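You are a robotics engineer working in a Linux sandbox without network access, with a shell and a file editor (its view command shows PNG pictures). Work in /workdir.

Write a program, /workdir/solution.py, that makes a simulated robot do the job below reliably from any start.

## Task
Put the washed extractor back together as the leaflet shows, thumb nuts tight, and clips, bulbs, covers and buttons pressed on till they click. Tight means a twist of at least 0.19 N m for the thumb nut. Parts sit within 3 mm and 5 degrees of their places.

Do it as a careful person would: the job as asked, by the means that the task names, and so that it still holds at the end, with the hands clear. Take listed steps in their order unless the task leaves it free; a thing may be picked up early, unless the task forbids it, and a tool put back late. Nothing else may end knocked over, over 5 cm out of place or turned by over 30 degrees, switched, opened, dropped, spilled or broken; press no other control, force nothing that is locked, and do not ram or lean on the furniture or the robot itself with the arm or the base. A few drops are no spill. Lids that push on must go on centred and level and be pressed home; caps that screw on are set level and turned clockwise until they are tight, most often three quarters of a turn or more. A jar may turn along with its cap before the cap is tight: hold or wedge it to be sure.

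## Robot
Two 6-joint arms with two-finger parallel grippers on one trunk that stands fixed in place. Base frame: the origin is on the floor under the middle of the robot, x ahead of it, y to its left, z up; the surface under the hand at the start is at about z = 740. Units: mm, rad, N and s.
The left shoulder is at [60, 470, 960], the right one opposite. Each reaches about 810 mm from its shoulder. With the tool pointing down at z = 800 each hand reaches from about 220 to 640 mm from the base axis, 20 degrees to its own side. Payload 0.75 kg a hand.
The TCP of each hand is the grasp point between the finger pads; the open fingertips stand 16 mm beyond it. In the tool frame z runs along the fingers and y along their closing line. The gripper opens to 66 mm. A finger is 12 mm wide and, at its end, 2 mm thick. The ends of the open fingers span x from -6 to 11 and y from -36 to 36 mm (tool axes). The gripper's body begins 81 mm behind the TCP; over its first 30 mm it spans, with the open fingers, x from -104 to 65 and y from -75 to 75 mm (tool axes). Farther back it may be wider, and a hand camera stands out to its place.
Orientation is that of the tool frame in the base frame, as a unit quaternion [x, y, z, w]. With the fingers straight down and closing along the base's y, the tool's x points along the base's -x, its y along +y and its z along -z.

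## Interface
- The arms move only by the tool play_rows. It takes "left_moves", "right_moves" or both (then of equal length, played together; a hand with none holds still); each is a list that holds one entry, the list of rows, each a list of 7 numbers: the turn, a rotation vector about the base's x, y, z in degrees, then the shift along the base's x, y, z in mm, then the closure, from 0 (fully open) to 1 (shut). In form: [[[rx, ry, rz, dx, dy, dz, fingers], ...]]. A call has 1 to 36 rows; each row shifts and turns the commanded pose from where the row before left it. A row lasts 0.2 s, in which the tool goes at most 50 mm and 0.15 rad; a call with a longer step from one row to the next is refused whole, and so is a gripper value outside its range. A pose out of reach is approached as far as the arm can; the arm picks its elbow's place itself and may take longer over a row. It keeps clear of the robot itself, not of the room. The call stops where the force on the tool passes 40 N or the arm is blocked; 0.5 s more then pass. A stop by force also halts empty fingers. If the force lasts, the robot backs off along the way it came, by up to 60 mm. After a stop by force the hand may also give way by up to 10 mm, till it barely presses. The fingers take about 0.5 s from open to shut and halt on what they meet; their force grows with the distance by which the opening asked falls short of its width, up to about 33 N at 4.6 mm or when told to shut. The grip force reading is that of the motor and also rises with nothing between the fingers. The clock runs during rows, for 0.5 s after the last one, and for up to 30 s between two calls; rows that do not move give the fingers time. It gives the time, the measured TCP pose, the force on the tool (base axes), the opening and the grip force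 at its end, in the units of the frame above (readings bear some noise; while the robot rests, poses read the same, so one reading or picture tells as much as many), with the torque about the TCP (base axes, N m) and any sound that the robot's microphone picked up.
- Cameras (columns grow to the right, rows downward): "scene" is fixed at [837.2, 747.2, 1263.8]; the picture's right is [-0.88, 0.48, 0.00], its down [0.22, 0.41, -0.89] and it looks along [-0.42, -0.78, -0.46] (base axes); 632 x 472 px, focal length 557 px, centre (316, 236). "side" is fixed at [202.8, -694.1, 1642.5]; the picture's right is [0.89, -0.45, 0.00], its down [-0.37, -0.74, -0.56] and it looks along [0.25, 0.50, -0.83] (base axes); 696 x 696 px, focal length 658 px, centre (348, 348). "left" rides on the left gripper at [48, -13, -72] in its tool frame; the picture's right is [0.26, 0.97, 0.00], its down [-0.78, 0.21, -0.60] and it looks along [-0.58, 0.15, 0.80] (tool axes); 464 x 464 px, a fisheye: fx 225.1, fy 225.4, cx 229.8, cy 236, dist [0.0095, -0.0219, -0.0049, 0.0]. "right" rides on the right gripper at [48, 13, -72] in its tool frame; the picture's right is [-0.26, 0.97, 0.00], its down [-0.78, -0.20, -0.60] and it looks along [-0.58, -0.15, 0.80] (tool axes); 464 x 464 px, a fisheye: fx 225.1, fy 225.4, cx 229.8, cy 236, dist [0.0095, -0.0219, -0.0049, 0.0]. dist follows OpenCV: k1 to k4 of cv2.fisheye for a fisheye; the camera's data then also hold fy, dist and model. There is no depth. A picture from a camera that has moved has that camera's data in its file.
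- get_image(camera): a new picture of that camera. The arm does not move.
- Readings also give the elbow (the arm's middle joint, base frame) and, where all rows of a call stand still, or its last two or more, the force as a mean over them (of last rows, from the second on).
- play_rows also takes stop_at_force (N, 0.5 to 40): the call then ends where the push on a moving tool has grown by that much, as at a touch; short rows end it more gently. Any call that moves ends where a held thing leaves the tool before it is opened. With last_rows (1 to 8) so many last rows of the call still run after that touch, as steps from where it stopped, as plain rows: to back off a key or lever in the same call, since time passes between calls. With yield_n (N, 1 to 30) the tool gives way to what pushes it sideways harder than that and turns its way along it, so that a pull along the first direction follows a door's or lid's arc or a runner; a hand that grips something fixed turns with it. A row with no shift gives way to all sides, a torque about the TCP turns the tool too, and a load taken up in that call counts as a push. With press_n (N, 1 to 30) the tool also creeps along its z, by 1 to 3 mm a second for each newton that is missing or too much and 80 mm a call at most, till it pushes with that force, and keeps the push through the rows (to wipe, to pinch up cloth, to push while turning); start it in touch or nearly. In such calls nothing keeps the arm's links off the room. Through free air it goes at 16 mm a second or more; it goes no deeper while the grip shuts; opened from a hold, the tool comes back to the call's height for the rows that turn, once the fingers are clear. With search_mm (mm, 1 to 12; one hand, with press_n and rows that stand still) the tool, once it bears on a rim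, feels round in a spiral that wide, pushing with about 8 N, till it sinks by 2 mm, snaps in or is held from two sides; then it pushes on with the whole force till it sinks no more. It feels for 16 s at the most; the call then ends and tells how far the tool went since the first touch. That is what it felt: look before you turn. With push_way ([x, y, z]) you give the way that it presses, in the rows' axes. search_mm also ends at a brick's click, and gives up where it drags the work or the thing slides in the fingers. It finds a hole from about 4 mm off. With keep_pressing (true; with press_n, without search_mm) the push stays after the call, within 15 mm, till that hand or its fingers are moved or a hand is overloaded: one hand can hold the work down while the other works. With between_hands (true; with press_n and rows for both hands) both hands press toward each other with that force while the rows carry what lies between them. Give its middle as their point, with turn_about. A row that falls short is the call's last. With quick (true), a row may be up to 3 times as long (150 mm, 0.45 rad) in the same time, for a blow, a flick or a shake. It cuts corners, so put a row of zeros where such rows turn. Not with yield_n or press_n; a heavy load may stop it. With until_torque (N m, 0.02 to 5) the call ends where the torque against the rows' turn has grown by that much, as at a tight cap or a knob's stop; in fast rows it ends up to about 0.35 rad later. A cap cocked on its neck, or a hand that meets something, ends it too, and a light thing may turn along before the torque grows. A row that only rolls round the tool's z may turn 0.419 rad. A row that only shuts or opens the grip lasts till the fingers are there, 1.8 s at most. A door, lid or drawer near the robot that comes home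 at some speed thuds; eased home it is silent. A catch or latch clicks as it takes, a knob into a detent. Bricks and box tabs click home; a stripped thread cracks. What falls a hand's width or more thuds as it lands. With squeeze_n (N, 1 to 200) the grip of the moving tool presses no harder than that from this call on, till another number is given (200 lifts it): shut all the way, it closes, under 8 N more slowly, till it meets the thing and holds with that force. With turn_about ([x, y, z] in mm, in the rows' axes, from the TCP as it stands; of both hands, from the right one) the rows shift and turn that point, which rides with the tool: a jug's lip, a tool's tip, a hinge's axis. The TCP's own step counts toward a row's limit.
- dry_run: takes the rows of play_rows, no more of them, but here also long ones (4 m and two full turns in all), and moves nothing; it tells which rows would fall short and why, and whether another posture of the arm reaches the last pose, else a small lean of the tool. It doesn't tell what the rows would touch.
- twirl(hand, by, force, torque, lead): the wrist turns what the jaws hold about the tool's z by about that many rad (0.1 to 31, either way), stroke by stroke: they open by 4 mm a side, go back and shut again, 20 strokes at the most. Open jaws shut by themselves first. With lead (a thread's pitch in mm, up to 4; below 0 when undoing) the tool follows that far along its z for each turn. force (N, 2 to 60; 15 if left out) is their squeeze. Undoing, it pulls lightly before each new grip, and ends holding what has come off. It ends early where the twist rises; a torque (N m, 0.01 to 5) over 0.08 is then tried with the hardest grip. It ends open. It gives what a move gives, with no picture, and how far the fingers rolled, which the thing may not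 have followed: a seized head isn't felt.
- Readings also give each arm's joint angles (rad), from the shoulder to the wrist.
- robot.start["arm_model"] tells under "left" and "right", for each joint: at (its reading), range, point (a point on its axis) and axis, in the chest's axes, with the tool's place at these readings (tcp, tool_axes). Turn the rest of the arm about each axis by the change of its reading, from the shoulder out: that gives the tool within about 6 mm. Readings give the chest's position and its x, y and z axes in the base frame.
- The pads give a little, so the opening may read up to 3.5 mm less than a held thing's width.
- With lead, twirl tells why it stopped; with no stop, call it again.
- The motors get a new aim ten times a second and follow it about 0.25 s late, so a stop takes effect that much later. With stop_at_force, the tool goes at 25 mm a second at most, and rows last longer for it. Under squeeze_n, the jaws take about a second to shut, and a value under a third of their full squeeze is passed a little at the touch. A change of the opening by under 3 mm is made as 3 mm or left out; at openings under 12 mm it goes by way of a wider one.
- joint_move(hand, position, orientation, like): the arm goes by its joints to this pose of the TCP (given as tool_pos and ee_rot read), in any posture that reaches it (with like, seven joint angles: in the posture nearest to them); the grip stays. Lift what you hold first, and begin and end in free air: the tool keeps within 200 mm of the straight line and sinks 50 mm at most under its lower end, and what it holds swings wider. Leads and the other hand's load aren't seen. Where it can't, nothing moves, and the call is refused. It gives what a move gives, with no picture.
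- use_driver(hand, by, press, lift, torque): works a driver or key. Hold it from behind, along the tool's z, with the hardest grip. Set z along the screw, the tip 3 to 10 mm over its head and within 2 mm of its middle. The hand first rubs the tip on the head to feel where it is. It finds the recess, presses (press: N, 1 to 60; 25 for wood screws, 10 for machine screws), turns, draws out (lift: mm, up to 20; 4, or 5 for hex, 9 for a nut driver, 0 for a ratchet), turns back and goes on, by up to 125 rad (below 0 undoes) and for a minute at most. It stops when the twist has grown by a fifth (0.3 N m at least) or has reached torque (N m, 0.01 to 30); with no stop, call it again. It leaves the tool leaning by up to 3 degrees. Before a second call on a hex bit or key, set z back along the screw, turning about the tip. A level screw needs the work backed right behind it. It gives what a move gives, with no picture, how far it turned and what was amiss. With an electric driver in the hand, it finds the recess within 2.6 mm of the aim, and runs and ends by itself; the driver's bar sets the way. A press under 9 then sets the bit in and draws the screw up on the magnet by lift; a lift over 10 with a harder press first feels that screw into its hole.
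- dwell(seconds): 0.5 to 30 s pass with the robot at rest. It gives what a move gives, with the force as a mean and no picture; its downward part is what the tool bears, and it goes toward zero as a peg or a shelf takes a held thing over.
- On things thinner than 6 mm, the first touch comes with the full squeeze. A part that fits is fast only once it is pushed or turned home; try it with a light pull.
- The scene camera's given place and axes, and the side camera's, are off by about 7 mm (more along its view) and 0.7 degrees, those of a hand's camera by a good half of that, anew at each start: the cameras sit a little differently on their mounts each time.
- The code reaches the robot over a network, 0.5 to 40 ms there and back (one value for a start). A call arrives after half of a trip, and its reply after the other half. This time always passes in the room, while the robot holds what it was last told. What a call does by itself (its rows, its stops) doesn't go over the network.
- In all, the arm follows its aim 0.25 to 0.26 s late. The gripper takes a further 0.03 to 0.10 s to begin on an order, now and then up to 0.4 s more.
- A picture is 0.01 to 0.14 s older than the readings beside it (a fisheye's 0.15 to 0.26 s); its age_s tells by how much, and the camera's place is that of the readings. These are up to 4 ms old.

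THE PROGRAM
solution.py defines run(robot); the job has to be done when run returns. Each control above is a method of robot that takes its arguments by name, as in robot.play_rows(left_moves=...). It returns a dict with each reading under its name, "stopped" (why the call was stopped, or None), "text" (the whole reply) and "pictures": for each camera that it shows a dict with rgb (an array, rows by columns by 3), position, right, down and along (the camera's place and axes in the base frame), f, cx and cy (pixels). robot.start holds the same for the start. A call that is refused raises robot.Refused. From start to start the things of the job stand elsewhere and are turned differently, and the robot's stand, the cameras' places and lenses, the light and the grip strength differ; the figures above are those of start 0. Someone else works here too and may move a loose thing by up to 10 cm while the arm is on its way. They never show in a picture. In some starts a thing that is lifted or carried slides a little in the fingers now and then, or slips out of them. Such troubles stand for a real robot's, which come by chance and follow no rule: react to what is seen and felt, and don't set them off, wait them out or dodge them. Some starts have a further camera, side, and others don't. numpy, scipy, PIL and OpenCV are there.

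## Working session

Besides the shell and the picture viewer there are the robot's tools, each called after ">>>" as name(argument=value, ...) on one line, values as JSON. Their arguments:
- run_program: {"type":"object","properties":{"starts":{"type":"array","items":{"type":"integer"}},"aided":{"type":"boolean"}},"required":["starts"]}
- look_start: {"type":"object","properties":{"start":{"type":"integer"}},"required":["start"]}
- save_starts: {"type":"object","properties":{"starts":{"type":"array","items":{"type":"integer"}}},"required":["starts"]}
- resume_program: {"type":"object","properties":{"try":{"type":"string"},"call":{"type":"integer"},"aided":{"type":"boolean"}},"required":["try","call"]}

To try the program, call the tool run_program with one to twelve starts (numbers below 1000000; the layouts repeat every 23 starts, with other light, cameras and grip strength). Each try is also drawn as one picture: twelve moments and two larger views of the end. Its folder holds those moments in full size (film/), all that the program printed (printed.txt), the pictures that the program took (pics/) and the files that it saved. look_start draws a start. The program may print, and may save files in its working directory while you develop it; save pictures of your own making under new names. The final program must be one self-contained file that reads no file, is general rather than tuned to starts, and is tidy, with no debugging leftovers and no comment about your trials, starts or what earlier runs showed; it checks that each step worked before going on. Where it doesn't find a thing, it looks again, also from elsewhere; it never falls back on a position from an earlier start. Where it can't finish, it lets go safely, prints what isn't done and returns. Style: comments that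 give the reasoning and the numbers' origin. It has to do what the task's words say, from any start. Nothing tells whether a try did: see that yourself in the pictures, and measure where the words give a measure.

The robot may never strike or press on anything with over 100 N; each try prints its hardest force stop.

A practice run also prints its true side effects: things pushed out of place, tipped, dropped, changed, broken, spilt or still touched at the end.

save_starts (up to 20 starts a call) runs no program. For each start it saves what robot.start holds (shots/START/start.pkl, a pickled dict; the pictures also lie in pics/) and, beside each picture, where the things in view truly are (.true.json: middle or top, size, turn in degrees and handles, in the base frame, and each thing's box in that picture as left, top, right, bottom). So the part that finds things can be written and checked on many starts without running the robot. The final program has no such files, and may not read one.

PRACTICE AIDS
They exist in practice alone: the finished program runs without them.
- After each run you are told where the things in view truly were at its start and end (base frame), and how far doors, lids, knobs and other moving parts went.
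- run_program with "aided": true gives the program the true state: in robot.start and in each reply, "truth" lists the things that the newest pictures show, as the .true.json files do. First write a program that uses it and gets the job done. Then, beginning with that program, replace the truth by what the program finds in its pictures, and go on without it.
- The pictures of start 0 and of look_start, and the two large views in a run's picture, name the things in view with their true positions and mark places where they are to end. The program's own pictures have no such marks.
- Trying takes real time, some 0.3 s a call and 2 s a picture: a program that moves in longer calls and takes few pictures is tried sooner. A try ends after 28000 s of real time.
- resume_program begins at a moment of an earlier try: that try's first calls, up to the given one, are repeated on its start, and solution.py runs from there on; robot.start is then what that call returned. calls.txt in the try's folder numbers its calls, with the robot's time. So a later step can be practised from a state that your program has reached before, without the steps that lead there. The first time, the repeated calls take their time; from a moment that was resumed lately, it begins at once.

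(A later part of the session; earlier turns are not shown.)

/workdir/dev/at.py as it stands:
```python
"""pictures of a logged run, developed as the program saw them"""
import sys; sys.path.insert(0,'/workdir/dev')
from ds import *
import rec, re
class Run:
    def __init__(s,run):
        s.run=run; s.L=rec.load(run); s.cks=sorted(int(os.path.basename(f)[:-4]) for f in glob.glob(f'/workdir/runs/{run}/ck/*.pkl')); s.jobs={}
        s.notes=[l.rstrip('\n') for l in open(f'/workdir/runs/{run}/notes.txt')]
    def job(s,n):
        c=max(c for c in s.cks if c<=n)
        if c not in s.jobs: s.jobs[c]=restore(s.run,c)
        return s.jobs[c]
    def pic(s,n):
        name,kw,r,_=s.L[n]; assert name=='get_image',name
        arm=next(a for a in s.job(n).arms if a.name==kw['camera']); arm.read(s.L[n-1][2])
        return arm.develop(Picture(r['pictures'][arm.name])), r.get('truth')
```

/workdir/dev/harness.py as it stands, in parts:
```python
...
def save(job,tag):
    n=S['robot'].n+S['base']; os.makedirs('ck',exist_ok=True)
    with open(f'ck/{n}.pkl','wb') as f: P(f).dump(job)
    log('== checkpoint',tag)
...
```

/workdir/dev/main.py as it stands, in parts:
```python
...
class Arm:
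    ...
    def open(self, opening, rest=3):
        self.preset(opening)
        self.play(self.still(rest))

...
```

View /workdir/v/m1.png

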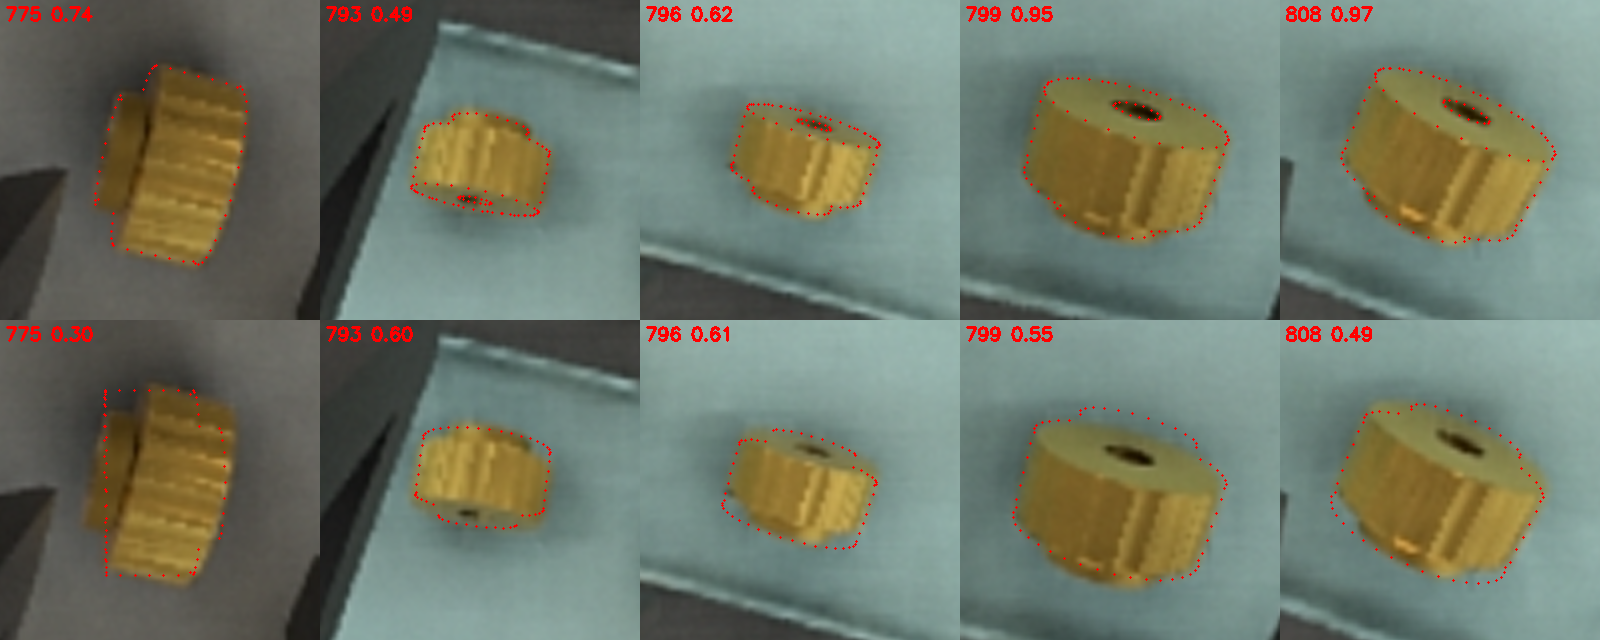

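```bash
cd /workdir; ls runs | tail -20; ls runs/032_start207 runs/032_start207/film; ls src; cmp solution.py data/final_032.py && echo same
```

```text
029_start196
029_start200
029_start201
029_start203
029_start204
029_start206
030_start186
031_start186
032_start207
032_start208
032_start209
032_start210
032_start211
032_start212
032_start213
032_start214
032_start215
032_start216
032_start217
032_start218
runs/032_start207:
calls.txt
film
film.png
pics
printed.txt
solution.py

runs/032_start207/film:
00_0s.png
01_54s.png
02_101s.png
03_197s.png
04_324s.png
05_502s.png
06_708s.png
07_922s.png
08_1135s.png
09_1399s.png
10_1720s.png
11_2112s.png
05_head.py
10_geometry.py
20_picture.py
30_body.py
35_parts.py
40_arm.py
60_survey.py
65_scene.py
70_plan.py
72_planner.py
75_steps.py
77_fallen.py
80_carry.py
90_job.py
same
```

View /workdir/runs/032_start207/film.png

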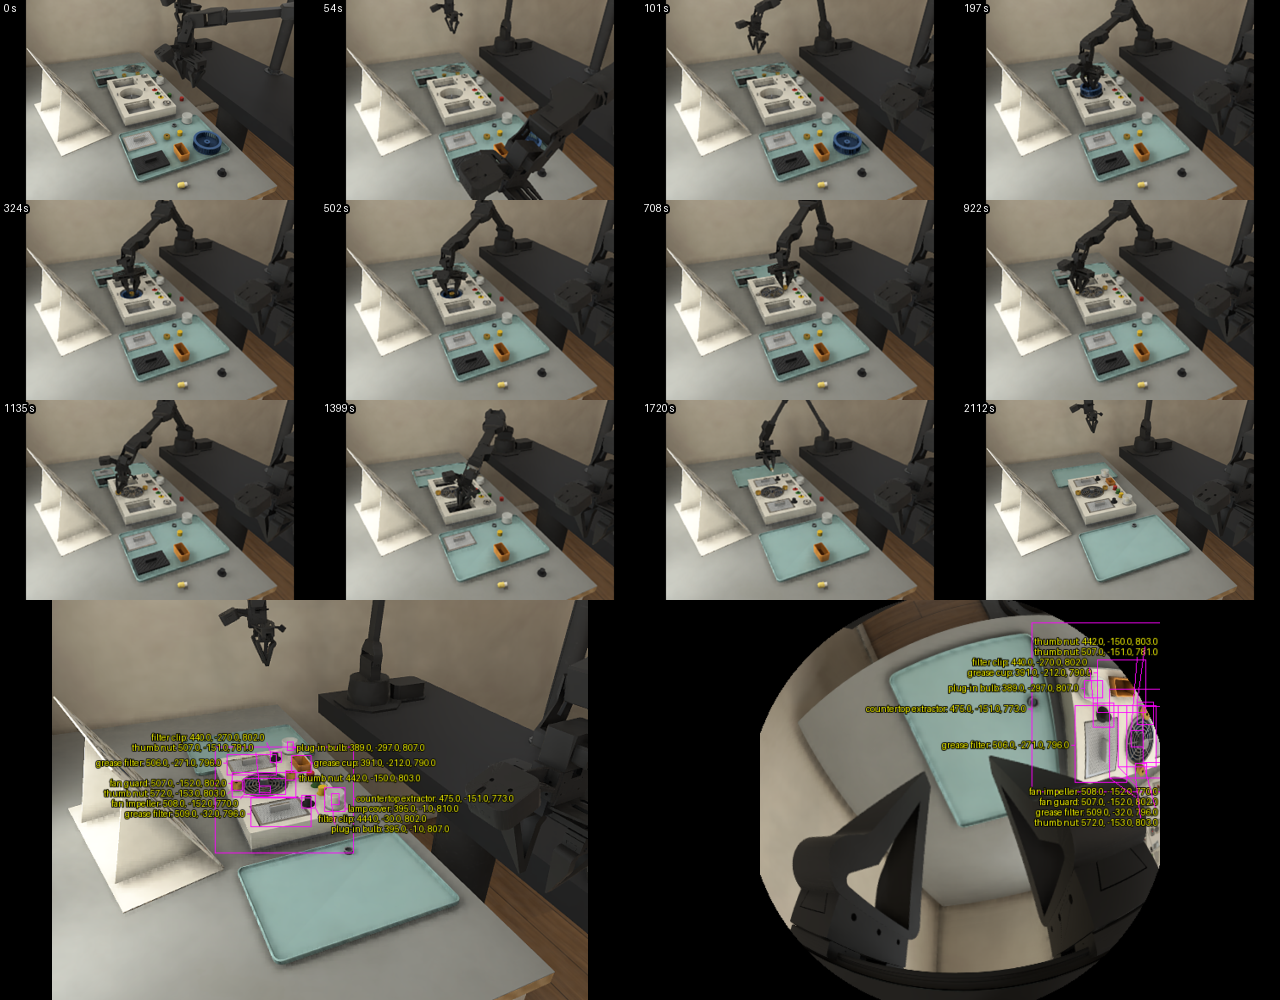

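```bash
cd /workdir; python3 -c "
from PIL import Image
import glob
for f in sorted(glob.glob('runs/032_start207/film/*.png'))[-2:]+['runs/032_start207/film.png']:
    print(f, Image.open(f).size)
"; grep -n "fit_either_way" -r src; cat /tmp/d2.py; cat /tmp/dir.py
```

```text
runs/032_start207/film/10_1720s.png (640, 400)
runs/032_start207/film/11_2112s.png (640, 400)
runs/032_start207/film.png (1280, 1000)
src/80_carry.py:29:        seen = fit_either_way(picture, self.kind, part.pose, things, span, range(-20, 21, 10) if is_lying(part.pose) else range(-10, 11, 5))
src/35_parts.py:207:def fit_either_way(picture, kind, guess, *how):
src/77_fallen.py:158:    seen = max((fit_either_way(picture, kind, T, scene.things(), 4.5, turns) for picture in pictures[-2:]), key=lambda s: s.merit)
import sys,json; sys.path.insert(0,'/workdir/dev')
from ds import *
from PIL import Image
def pic(n):
    f=f'/workdir/runs/032_start218/pics/{n}_left'; d=json.load(open(f+'.json')); d['rgb']=np.array(Image.open(f+'.png').convert('RGB')); p=Picture(d); p.black=30; return p
ims=[]
for n,uv in ((772,(240,152)),(775,(238,175)),(793,(208,222)),(796,(235,148)),(799,(244,172)),(802,(223,212)),(805,(236,147)),(808,(239,173)),(812,(220,210))):
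    p=pic(n); p.cast=np.array([1.04,1.01,.95],np.float32); ray=p.pose[:3,:3]@p.ray(uv); eye=p.pose[:3,3]; res=[]
    for dz in (-8,-4,0,4,8):
        z=(752.4 if n<780 else 756.4)+dz; mid=eye+ray*(z-eye[2])/ray[2]
        S=[fit_resting(p,NUT,lying(NUT,mid,a*DEG,z-12.4),[],6,range(-20,21,10),3) for a in (90,270)]
        res.append(S)
    best=[max((r[i] for r in res),key=lambda s:s.merit) for i in (0,1)]
    print(n,' | '.join('%.2f %.2f'%(r[0].merit,r[1].merit) for r in res),[int(np.degrees(np.arctan2(s.pose[1,2],s.pose[0,2]))) for s in best])
    if n in (775,793,796,799,808): ims+= [overlay(p,[(NUT,s.pose)],crop=80,scale=4,text='%d %.2f'%(n,s.merit)) for s in best]
cv2.imwrite('/workdir/v/m1.png',np.vstack([np.hstack(ims[0::2]),np.hstack(ims[1::2])]))
import sys; sys.path.insert(0,'/workdir/dev')
from at import *
for run in sys.argv[1:]:
    R=Run(run)
    for l in R.notes:
        m=re.match(r'(\d+) t\d+ [lr] find (bulb|thumb nut) merit=(\S+)',l)
        if not m: continue
        n=int(m[1]); k=KINDS[m[2]]; p,tr=R.pic(n); sc=R.job(n).scene
        c=[t for t in tr if t['name']==NAME.get(k.name,k.name) and t.get('tilt',0)>60]
        if not c: continue
        tip=apply(p.tool,PAD); t=min(c,key=lambda t:norm(np.array(t['centre'])[:2]-tip[:2]))
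        if norm(np.array(t['centre'])[:2]-tip[:2])>70: continue
        things=[(BODY,sc.body),(LEAFLET,sc.leaflet)]
        best=max((fit_resting(p,k,lying(k,np.array(t['centre']),a*DEG,t['centre'][2]-k.radius),things,12,range(-20,21,10),3) for a in range(0,360,45)),key=lambda s:s.merit)
        mid=best.middle; flip=turned(best.pose,rot_z(np.pi),mid)
        a=fit_resting(p,k,best.pose,things,6,range(-20,21,10),3); b=fit_resting(p,k,flip,things,6,range(-20,21,10),3)
        both=fit_resting(p,k,best.pose,things,6,[x+y for x in range(-20,21,10) for y in (0,180)],3)
        d=lambda s:int(np.degrees(np.arctan2(s.pose[1,2],s.pose[0,2])))
        print(run[4:],n,k.name[:5],'logged',m[3],'| best %.2f %4d other %.2f %4d joint %.2f %4d'%(a.merit,d(a),b.merit,d(b),both.merit,d(both)),'| true yaw',t.get('yaw'),'tilt',t.get('tilt'),flush=True)
```

```bash
cd /workdir; python3 -c "
from PIL import Image, ImageDraw
import glob
ims=[]
for n in range(207,219):
    f=sorted(glob.glob(f'runs/032_start{n}/film/11_*.png'))[0]
    im=Image.open(f).convert('RGB'); d=ImageDraw.Draw(im); d.text((5,20),str(n),fill=(255,255,0)); ims.append(im)
for k in range(2):
    M=Image.new('RGB',(640*2,400*3))
    for i,im in enumerate(ims[6*k:6*k+6]): M.paste(im,((i%2)*640,(i//2)*400))
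    M.save(f'v/end{k}.png')
"; sed -n 190,225p src/35_parts.py; sed -n 1,110p src/80_carry.py
```

```text
    """Fit a part that rests on a level surface, whose height is known to a millimetre or two, or
    leans on something. It may lie so many mm from the guess, turned by about one of these degrees.
    Where the part is expected, its colour gets some leeway."""
    spins, middle = kind.period > 0 or is_lying(guess), apply(guess, (0, 0, kind.height / 2))
    edges = kind.edges(picture, things, kind is not GUARD and not (kind in PALE and middle[2] > TABLE + 30))
    rise, tip = (2.0, 3 * DEG) if way_up(guess)[2] < np.cos(2.5 * DEG) else (1.2, 0.3 * DEG)

    def fit(T):
        return Fit(picture, T, edges, (4, 3, 2) if span else (7, 4, 3, 2), T, [10, 10, rise, tip, tip, (20 if spins else 0.1) * DEG], doubt=0.3)

    guesses = [turned(guess, from_rotvec(a * DEG * way_up(guess)), middle) for a in (turns if spins else (0,))]
    best = kind.locate(picture, edges, guesses, spread_out(span, 1.5, *np.eye(3)[:2]), fit) if span else fit(guess)
    in_view = picture.sees(apply(best.pose, kind.rims[:, :3]), things).mean()
    likeness = min(1, leeway * kind.likeness(picture, best.pose, things))
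    return Sighting(kind, best.pose, kind.clearness(picture, edges, best) * likeness * min(1, 1.3 * in_view))


def fit_either_way(picture, kind, guess, *how):
    """As fit_resting, but a lying part may point the other way. Its outline is much the same
    then, so only the merit of a whole fit tells."""
    ways = [guess] + [turned(guess, rot_z(np.pi), apply(guess, (0, 0, kind.height / 2)))] * is_lying(guess)
    return max((fit_resting(picture, kind, T, *how, leeway=3) for T in ways), key=lambda seen: seen.merit)


def shows_collar(picture, T):
    """Whether a standing nut is upside down. Its top is evenly light to within 4 %, while its
    collar is some 20 % lighter than the shaded ring round it."""
    rings = (apply(T, circle(0, 0, NUT.height, radius, 1.5)[:, :3]) for radius in (5.8, 10))
    inner, outer = (np.median(picture.sample(picture.raw, picture.pixels(ring))[:, :2].sum(1)) for ring in rings)
    return bool(inner > 1.12 * outer)


def guard_spin(picture, T, things):
    """By how much the guard is turned about its axis against T; the pads let it spin on its round
    knob. From near by, its spokes help the ears to tell."""
    def edges(S):
# ----------------------------------------------------------------------------------------------
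# Handling one part
# ----------------------------------------------------------------------------------------------

class Setback(Exception):
    """Something didn't work out; the hands are empty and the step can be planned anew."""


class GiveUp(Exception):
    """The job can't be finished."""


class Carry:
    """One move of a part: picked up, brought along, and set down or put into its seat."""

    def __init__(self, job, part, move):
        self.job, self.scene, self.part, self.kind = job, job.scene, part, part.kind
        self.move, self.arm, self.seat = move, move.arm, move.seat
        self.body = job.scene.body  # as this arm sees it, which makes up for the errors of its readings
        self.hold = None  # the part's pose in the tool frame
        self.bias = np.zeros(3)  # added to the aim after the part has caught on one side of its seat
        self.pushed = False  # whether it has been pushed against something

    # ---- taking

    def find(self, span):
        """Look for the loose part within so many mm of where it was last seen, then round about."""
        part, picture, things = self.part, self.arm.look(), self.scene.things(self.part)
        seen = fit_either_way(picture, self.kind, part.pose, things, span, range(-20, 21, 10) if is_lying(part.pose) else range(-10, 11, 5))
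        if seen.merit < 0.6:
            others = [p for p in self.scene.loose if p is not part and p.kind is self.kind]
            near = [s for s in detect(picture, [self.kind], part.middle, 160, things) if s.merit > 0.45 and not any(overlap(s, p) for p in others)]
            seen = max([seen, *near], key=lambda s: s.merit)
        before, now = part.pose, aligned(self.kind, seen.pose, part.pose)
        note(self.arm, picture, "find", (self.kind, seen.pose), merit=seen.merit, moved=gap(before, now))
        if seen.merit < 0.35:
            self.arm.failed.append(self.move.pick.tool)
            self.job.lose(part, part.middle, "isn't where it was")
        part.pose = now
        if self.kind is NUT and not (part.upended or is_lying(now)) and shows_collar(picture, now):
            part.upended = True
            raise Setback("the thumb nut is upside down")
        if norm(gap(before, now) * [1, 1, 1, 60, 60, 60]) > 14:
            raise Setback(f"the {self.kind.name} has moved")

    def pick(self):
        arm, part, grip = self.arm, self.part, self.move.pick
        aim, away = inverse(part.pose) @ grip.tool, way_up(part.pose)
        arm.preset(grip.opening)
        self.job.travel(arm, raised(grip.tool, 75))
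        self.find(12)
        arm.line(shifted(part.pose @ aim, 28 * away))
        arm.settle(shifted(part.pose @ aim, 28 * away), PAD, 3.0, 1)
        self.find(6)
        self.close_on(part.pose @ aim)
        self.taken_at = arm.pose
        arm.line(raised(arm.pose, 26))
        self.check_hold()

    def take_in_place(self, z):
        """Grip the part where it stands in its seat, at this height."""
        arm, grip = self.arm, self.move.pick
        arm.preset(grip.opening)
        self.job.travel(arm, raised(grip.tool, 35))
        seen = self.inspect(z)
        tool = self.body @ self.seat.at(z) @ inverse(self.move.goal) @ grip.tool
        arm.steer(raised(tool, 15), PAD)
        try:
            self.close_on(tool, self.body @ self.seat.at(z))
        except Setback:
            if seen is None and self.part in self.scene.loose:
                self.job.lose(self.part, apply(tool, PAD), "isn't in its seat")
            raise

    def close_on(self, tool, T=None):
        """Grip the part, which is at T or where it was last seen."""
        arm, grip = self.arm, self.move.pick
        arm.steer(tool, PAD)
        arm.settle(tool, PAD, 1.0, 3)
        straightened = turned(self.part.pose if T is None else T, rot_z(grip.askew), apply(tool, PAD))
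        self.hold = inverse(tool) @ straightened
        self.hold[[0, 2], 3] = (inverse(arm.pose) @ straightened)[[0, 2], 3]  # the pads centre it along y
        missed = norm(apply(tool, PAD) - apply(arm.pose, PAD))
        if missed < 5:
            if abs(grip.askew) > 20 * DEG:
                arm.shut(6)  # a hard squeeze would shoot it out before it has turned
            arm.shut()
        note(arm, None, "grip", off=gap(tool, arm.pose), missed=missed, width=arm.width, want=grip.width)
        if missed >= 5 or not -5 < arm.width - grip.width < 2 + 12 * abs(grip.askew):  # the pads give by up to 3.5 mm
            arm.failed.append(grip.tool)
            self.let_go(grip.opening)
            raise Setback(f"no good grip on the {self.kind.name}")

    def check_hold(self):
        if self.arm.width < 0.5 * self.move.pick.width:
            self.job.lose(self.part, apply(self.arm.pose, PAD), "slipped out")

    def let_go(self, opening):
        """Open and rise clear, so that the fingers may close again on their way."""
        arm = self.arm
        arm.relax()
        note(arm, None, "eased", F=arm.force)
        arm.open(opening)
        clear = raised(arm.pose, 35)
        arm.line(clear)
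        note(arm, None, "rose", off=arm.pose[:3, 3] - clear[:3, 3])
        if arm.pose[2, 3] < clear[2, 3] - 12:
            arm.line(clear)

    # ---- carrying
```

View /workdir/v/end0.png

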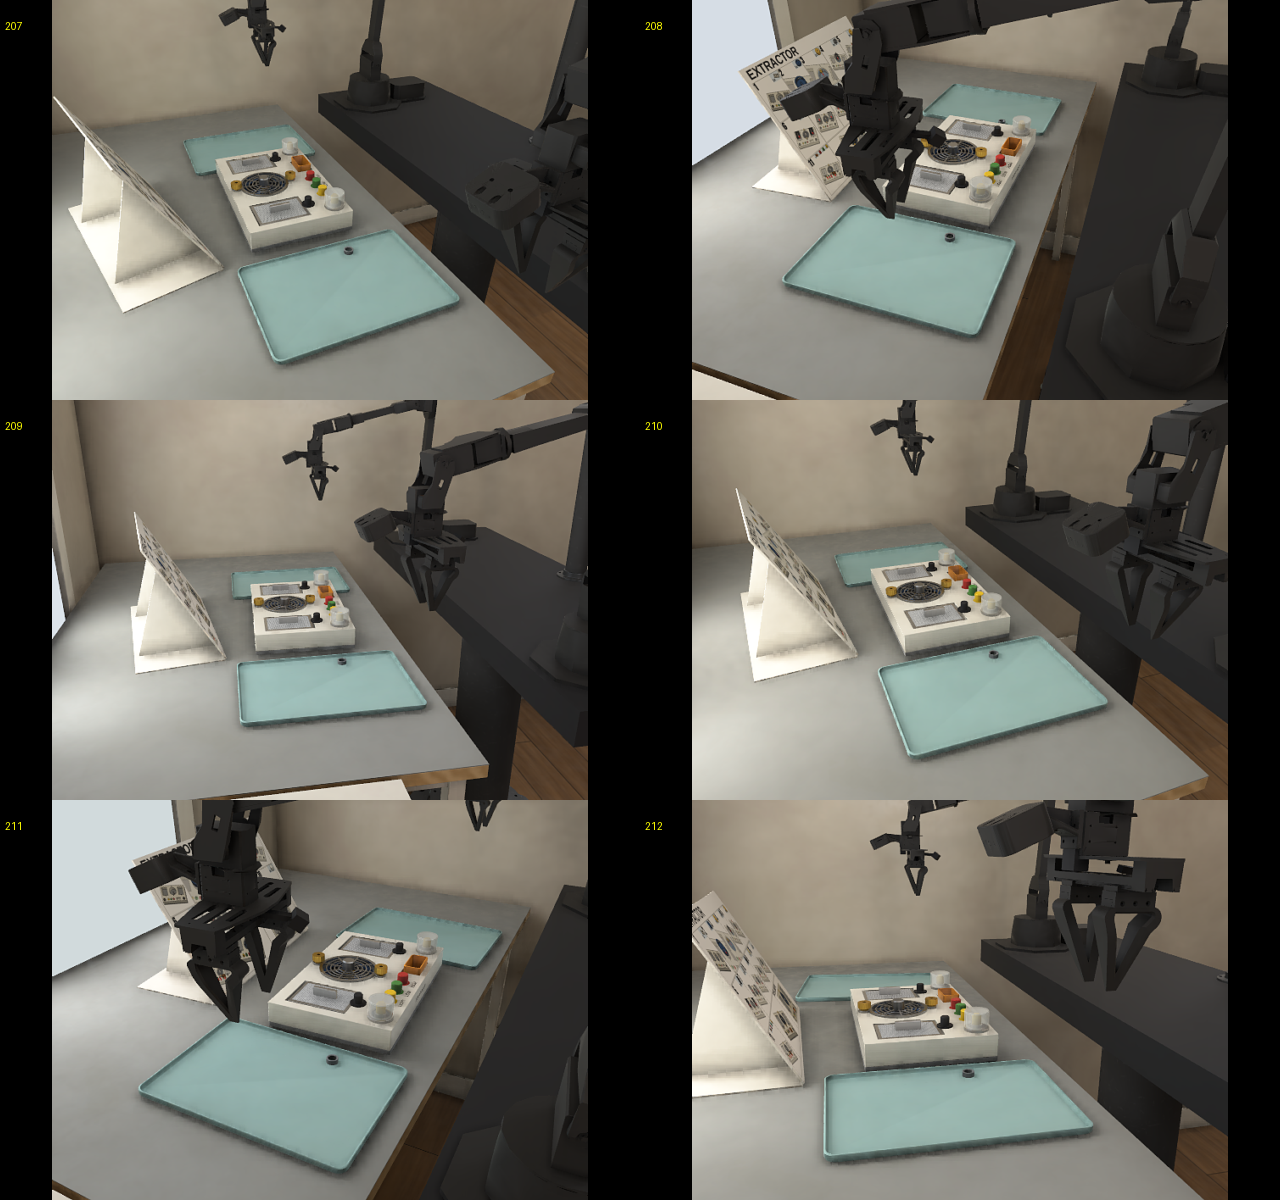

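View /workdir/v/end1.png

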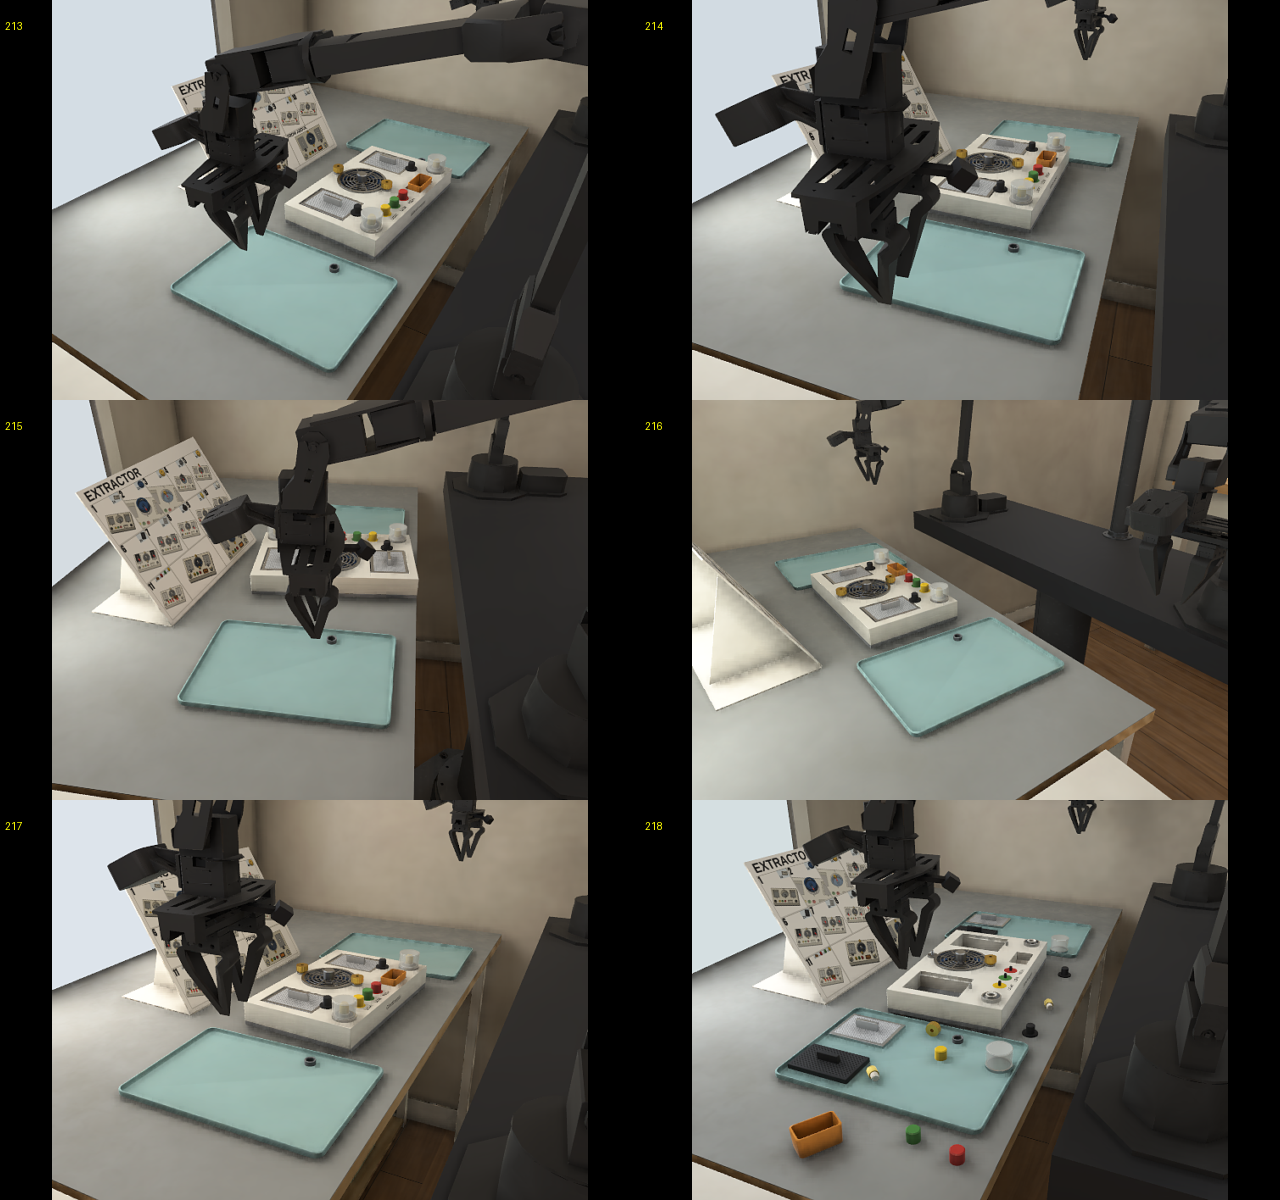

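```bash
cd /workdir; for n in $(seq 207 218); do echo "== $n: $(tail -1 runs/032_start$n/calls.txt | cut -c1-60)"; cat runs/032_start$n/printed.txt | head -20; done; grep -n -i "ring\b\|holder" src/*.py | head -20
```

```text
== 207: 1454 2111.7 s play_rows
trying again: the thumb nut slipped out
trying again: the grease filter doesn't go in
the extractor is together
== 208: 1855 2504.7 s play_rows
trying again: the charcoal filter doesn't go in
trying again: the bulb has moved
the extractor is together
== 209: 1761 2335.8 s play_rows
the extractor is together
== 210: 1508 2204.8 s play_rows
trying again: the lamp cover isn't where it was
the extractor is together
== 211: 1641 2319.8 s play_rows
trying again: the green button has moved
the extractor is together
== 212: 1459 2186.5 s play_rows
trying again: no good grip on the bulb
trying again: the bulb has moved
the extractor is together
== 213: 1795 2405.2 s play_rows
trying again: the charcoal filter doesn't go in
trying again: the bulb has moved
the extractor is together
== 214: 1503 2179.7 s play_rows
trying again: the bulb has moved
the extractor is together
== 215: 1502 2267.9 s play_rows
trying again: the lamp cover doesn't click in this seat
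the extractor is together
== 216: 1771 2464.4 s play_rows
trying again: the lamp cover isn't where it was
the extractor is together
== 217: 1804 2537.7 s play_rows
trying again: the green button has moved
the extractor is together
== 218: 793 1277.0 s play_rows
trying again: the thumb nut slipped out
trying again: the thumb nut has moved
trying again: the thumb nut has moved
trying again: the thumb nut has moved
trying again: the thumb nut has moved
trying again: the thumb nut has moved
trying again: the thumb nut has moved
trying again: the thumb nut has moved
trying again: the thumb nut has moved
trying again: the thumb nut has moved
trying again: the thumb nut has moved
trying again: the thumb nut has moved
trying again: the thumb nut has moved
stopped: too many setbacks with the thumb nut; not done: thumb nut, charcoal filter, charcoal filter, grease filter, grease filter, clip, clip, bulb, bulb, lamp cover, lamp cover, grease cup, red button, green button, yellow button
src/10_geometry.py:146:    def bearing(self, p):
src/10_geometry.py:153:        bearing = np.arctan2(y, x)
src/10_geometry.py:156:        cb, sb, cp, sp = np.cos(bearing), np.sin(bearing), np.cos(lift + elbow), np.sin(lift + elbow)
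src/10_geometry.py:159:        return np.array([s * bearing, lift - self.bend, elbow + self.bend, s * np.arctan2(M[1, 2], M[0, 2]),
src/10_geometry.py:186:            bearing = np.arctan2(w[1], w[0])
src/10_geometry.py:187:            ends.append(np.array([np.hypot(w[0], w[1]), w[2], bearing, wrap(heading_of(T) - bearing)]))
src/10_geometry.py:194:            r, z, bearing, roll = ends[0] + t * change
src/10_geometry.py:195:            R = rot_z(bearing + roll) @ from_rotvec(tip * t) @ tilts[0]
src/10_geometry.py:196:            out.append(pose(R, self.shoulder + [r * np.cos(bearing), r * np.sin(bearing), z] + R[:, 2] * self.hand))
src/35_parts.py:133:    ring = circle(middle[0], middle[1], TABLE, radius + 4)[:, :3]
src/35_parts.py:134:    colour = picture.sample(picture.raw, picture.pixels(ring[picture.sees(ring)])) / picture.cast
src/35_parts.py:216:    collar is some 20 % lighter than the shaded ring round it."""
src/35_parts.py:218:    inner, outer = (np.median(picture.sample(picture.raw, picture.pixels(ring))[:, :2].sum(1)) for ring in rings)
src/40_arm.py:221:            T = shifted(T, -4 * toward(self.kin.bearing(T[:3, 3])))
src/60_survey.py:31:        heading = arm.kin.bearing(aim) + side * turn * DEG
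src/60_survey.py:34:    far = [pose(tool_axes(arm.kin.bearing((x, side * y)), tilt * DEG), (x, side * y, z)) for x, y, tilt in spots]
src/70_plan.py:85:    top. Only a square hold by its sides serves to stand it up; any other can bring it nearer."""
src/72_planner.py:81:    """The moves that bring one part to one seat. Fitting it is finer work than picking it up, so
src/72_planner.py:148:        One more move has to bring the part home, unless it is stood up, put out of the way or
src/72_planner.py:289:    bearing, (points, wanted), run = arm.kin.bearing(ends[0][:3, 3]) / DEG, hand_cloud(Sweep.OPENING), []
```

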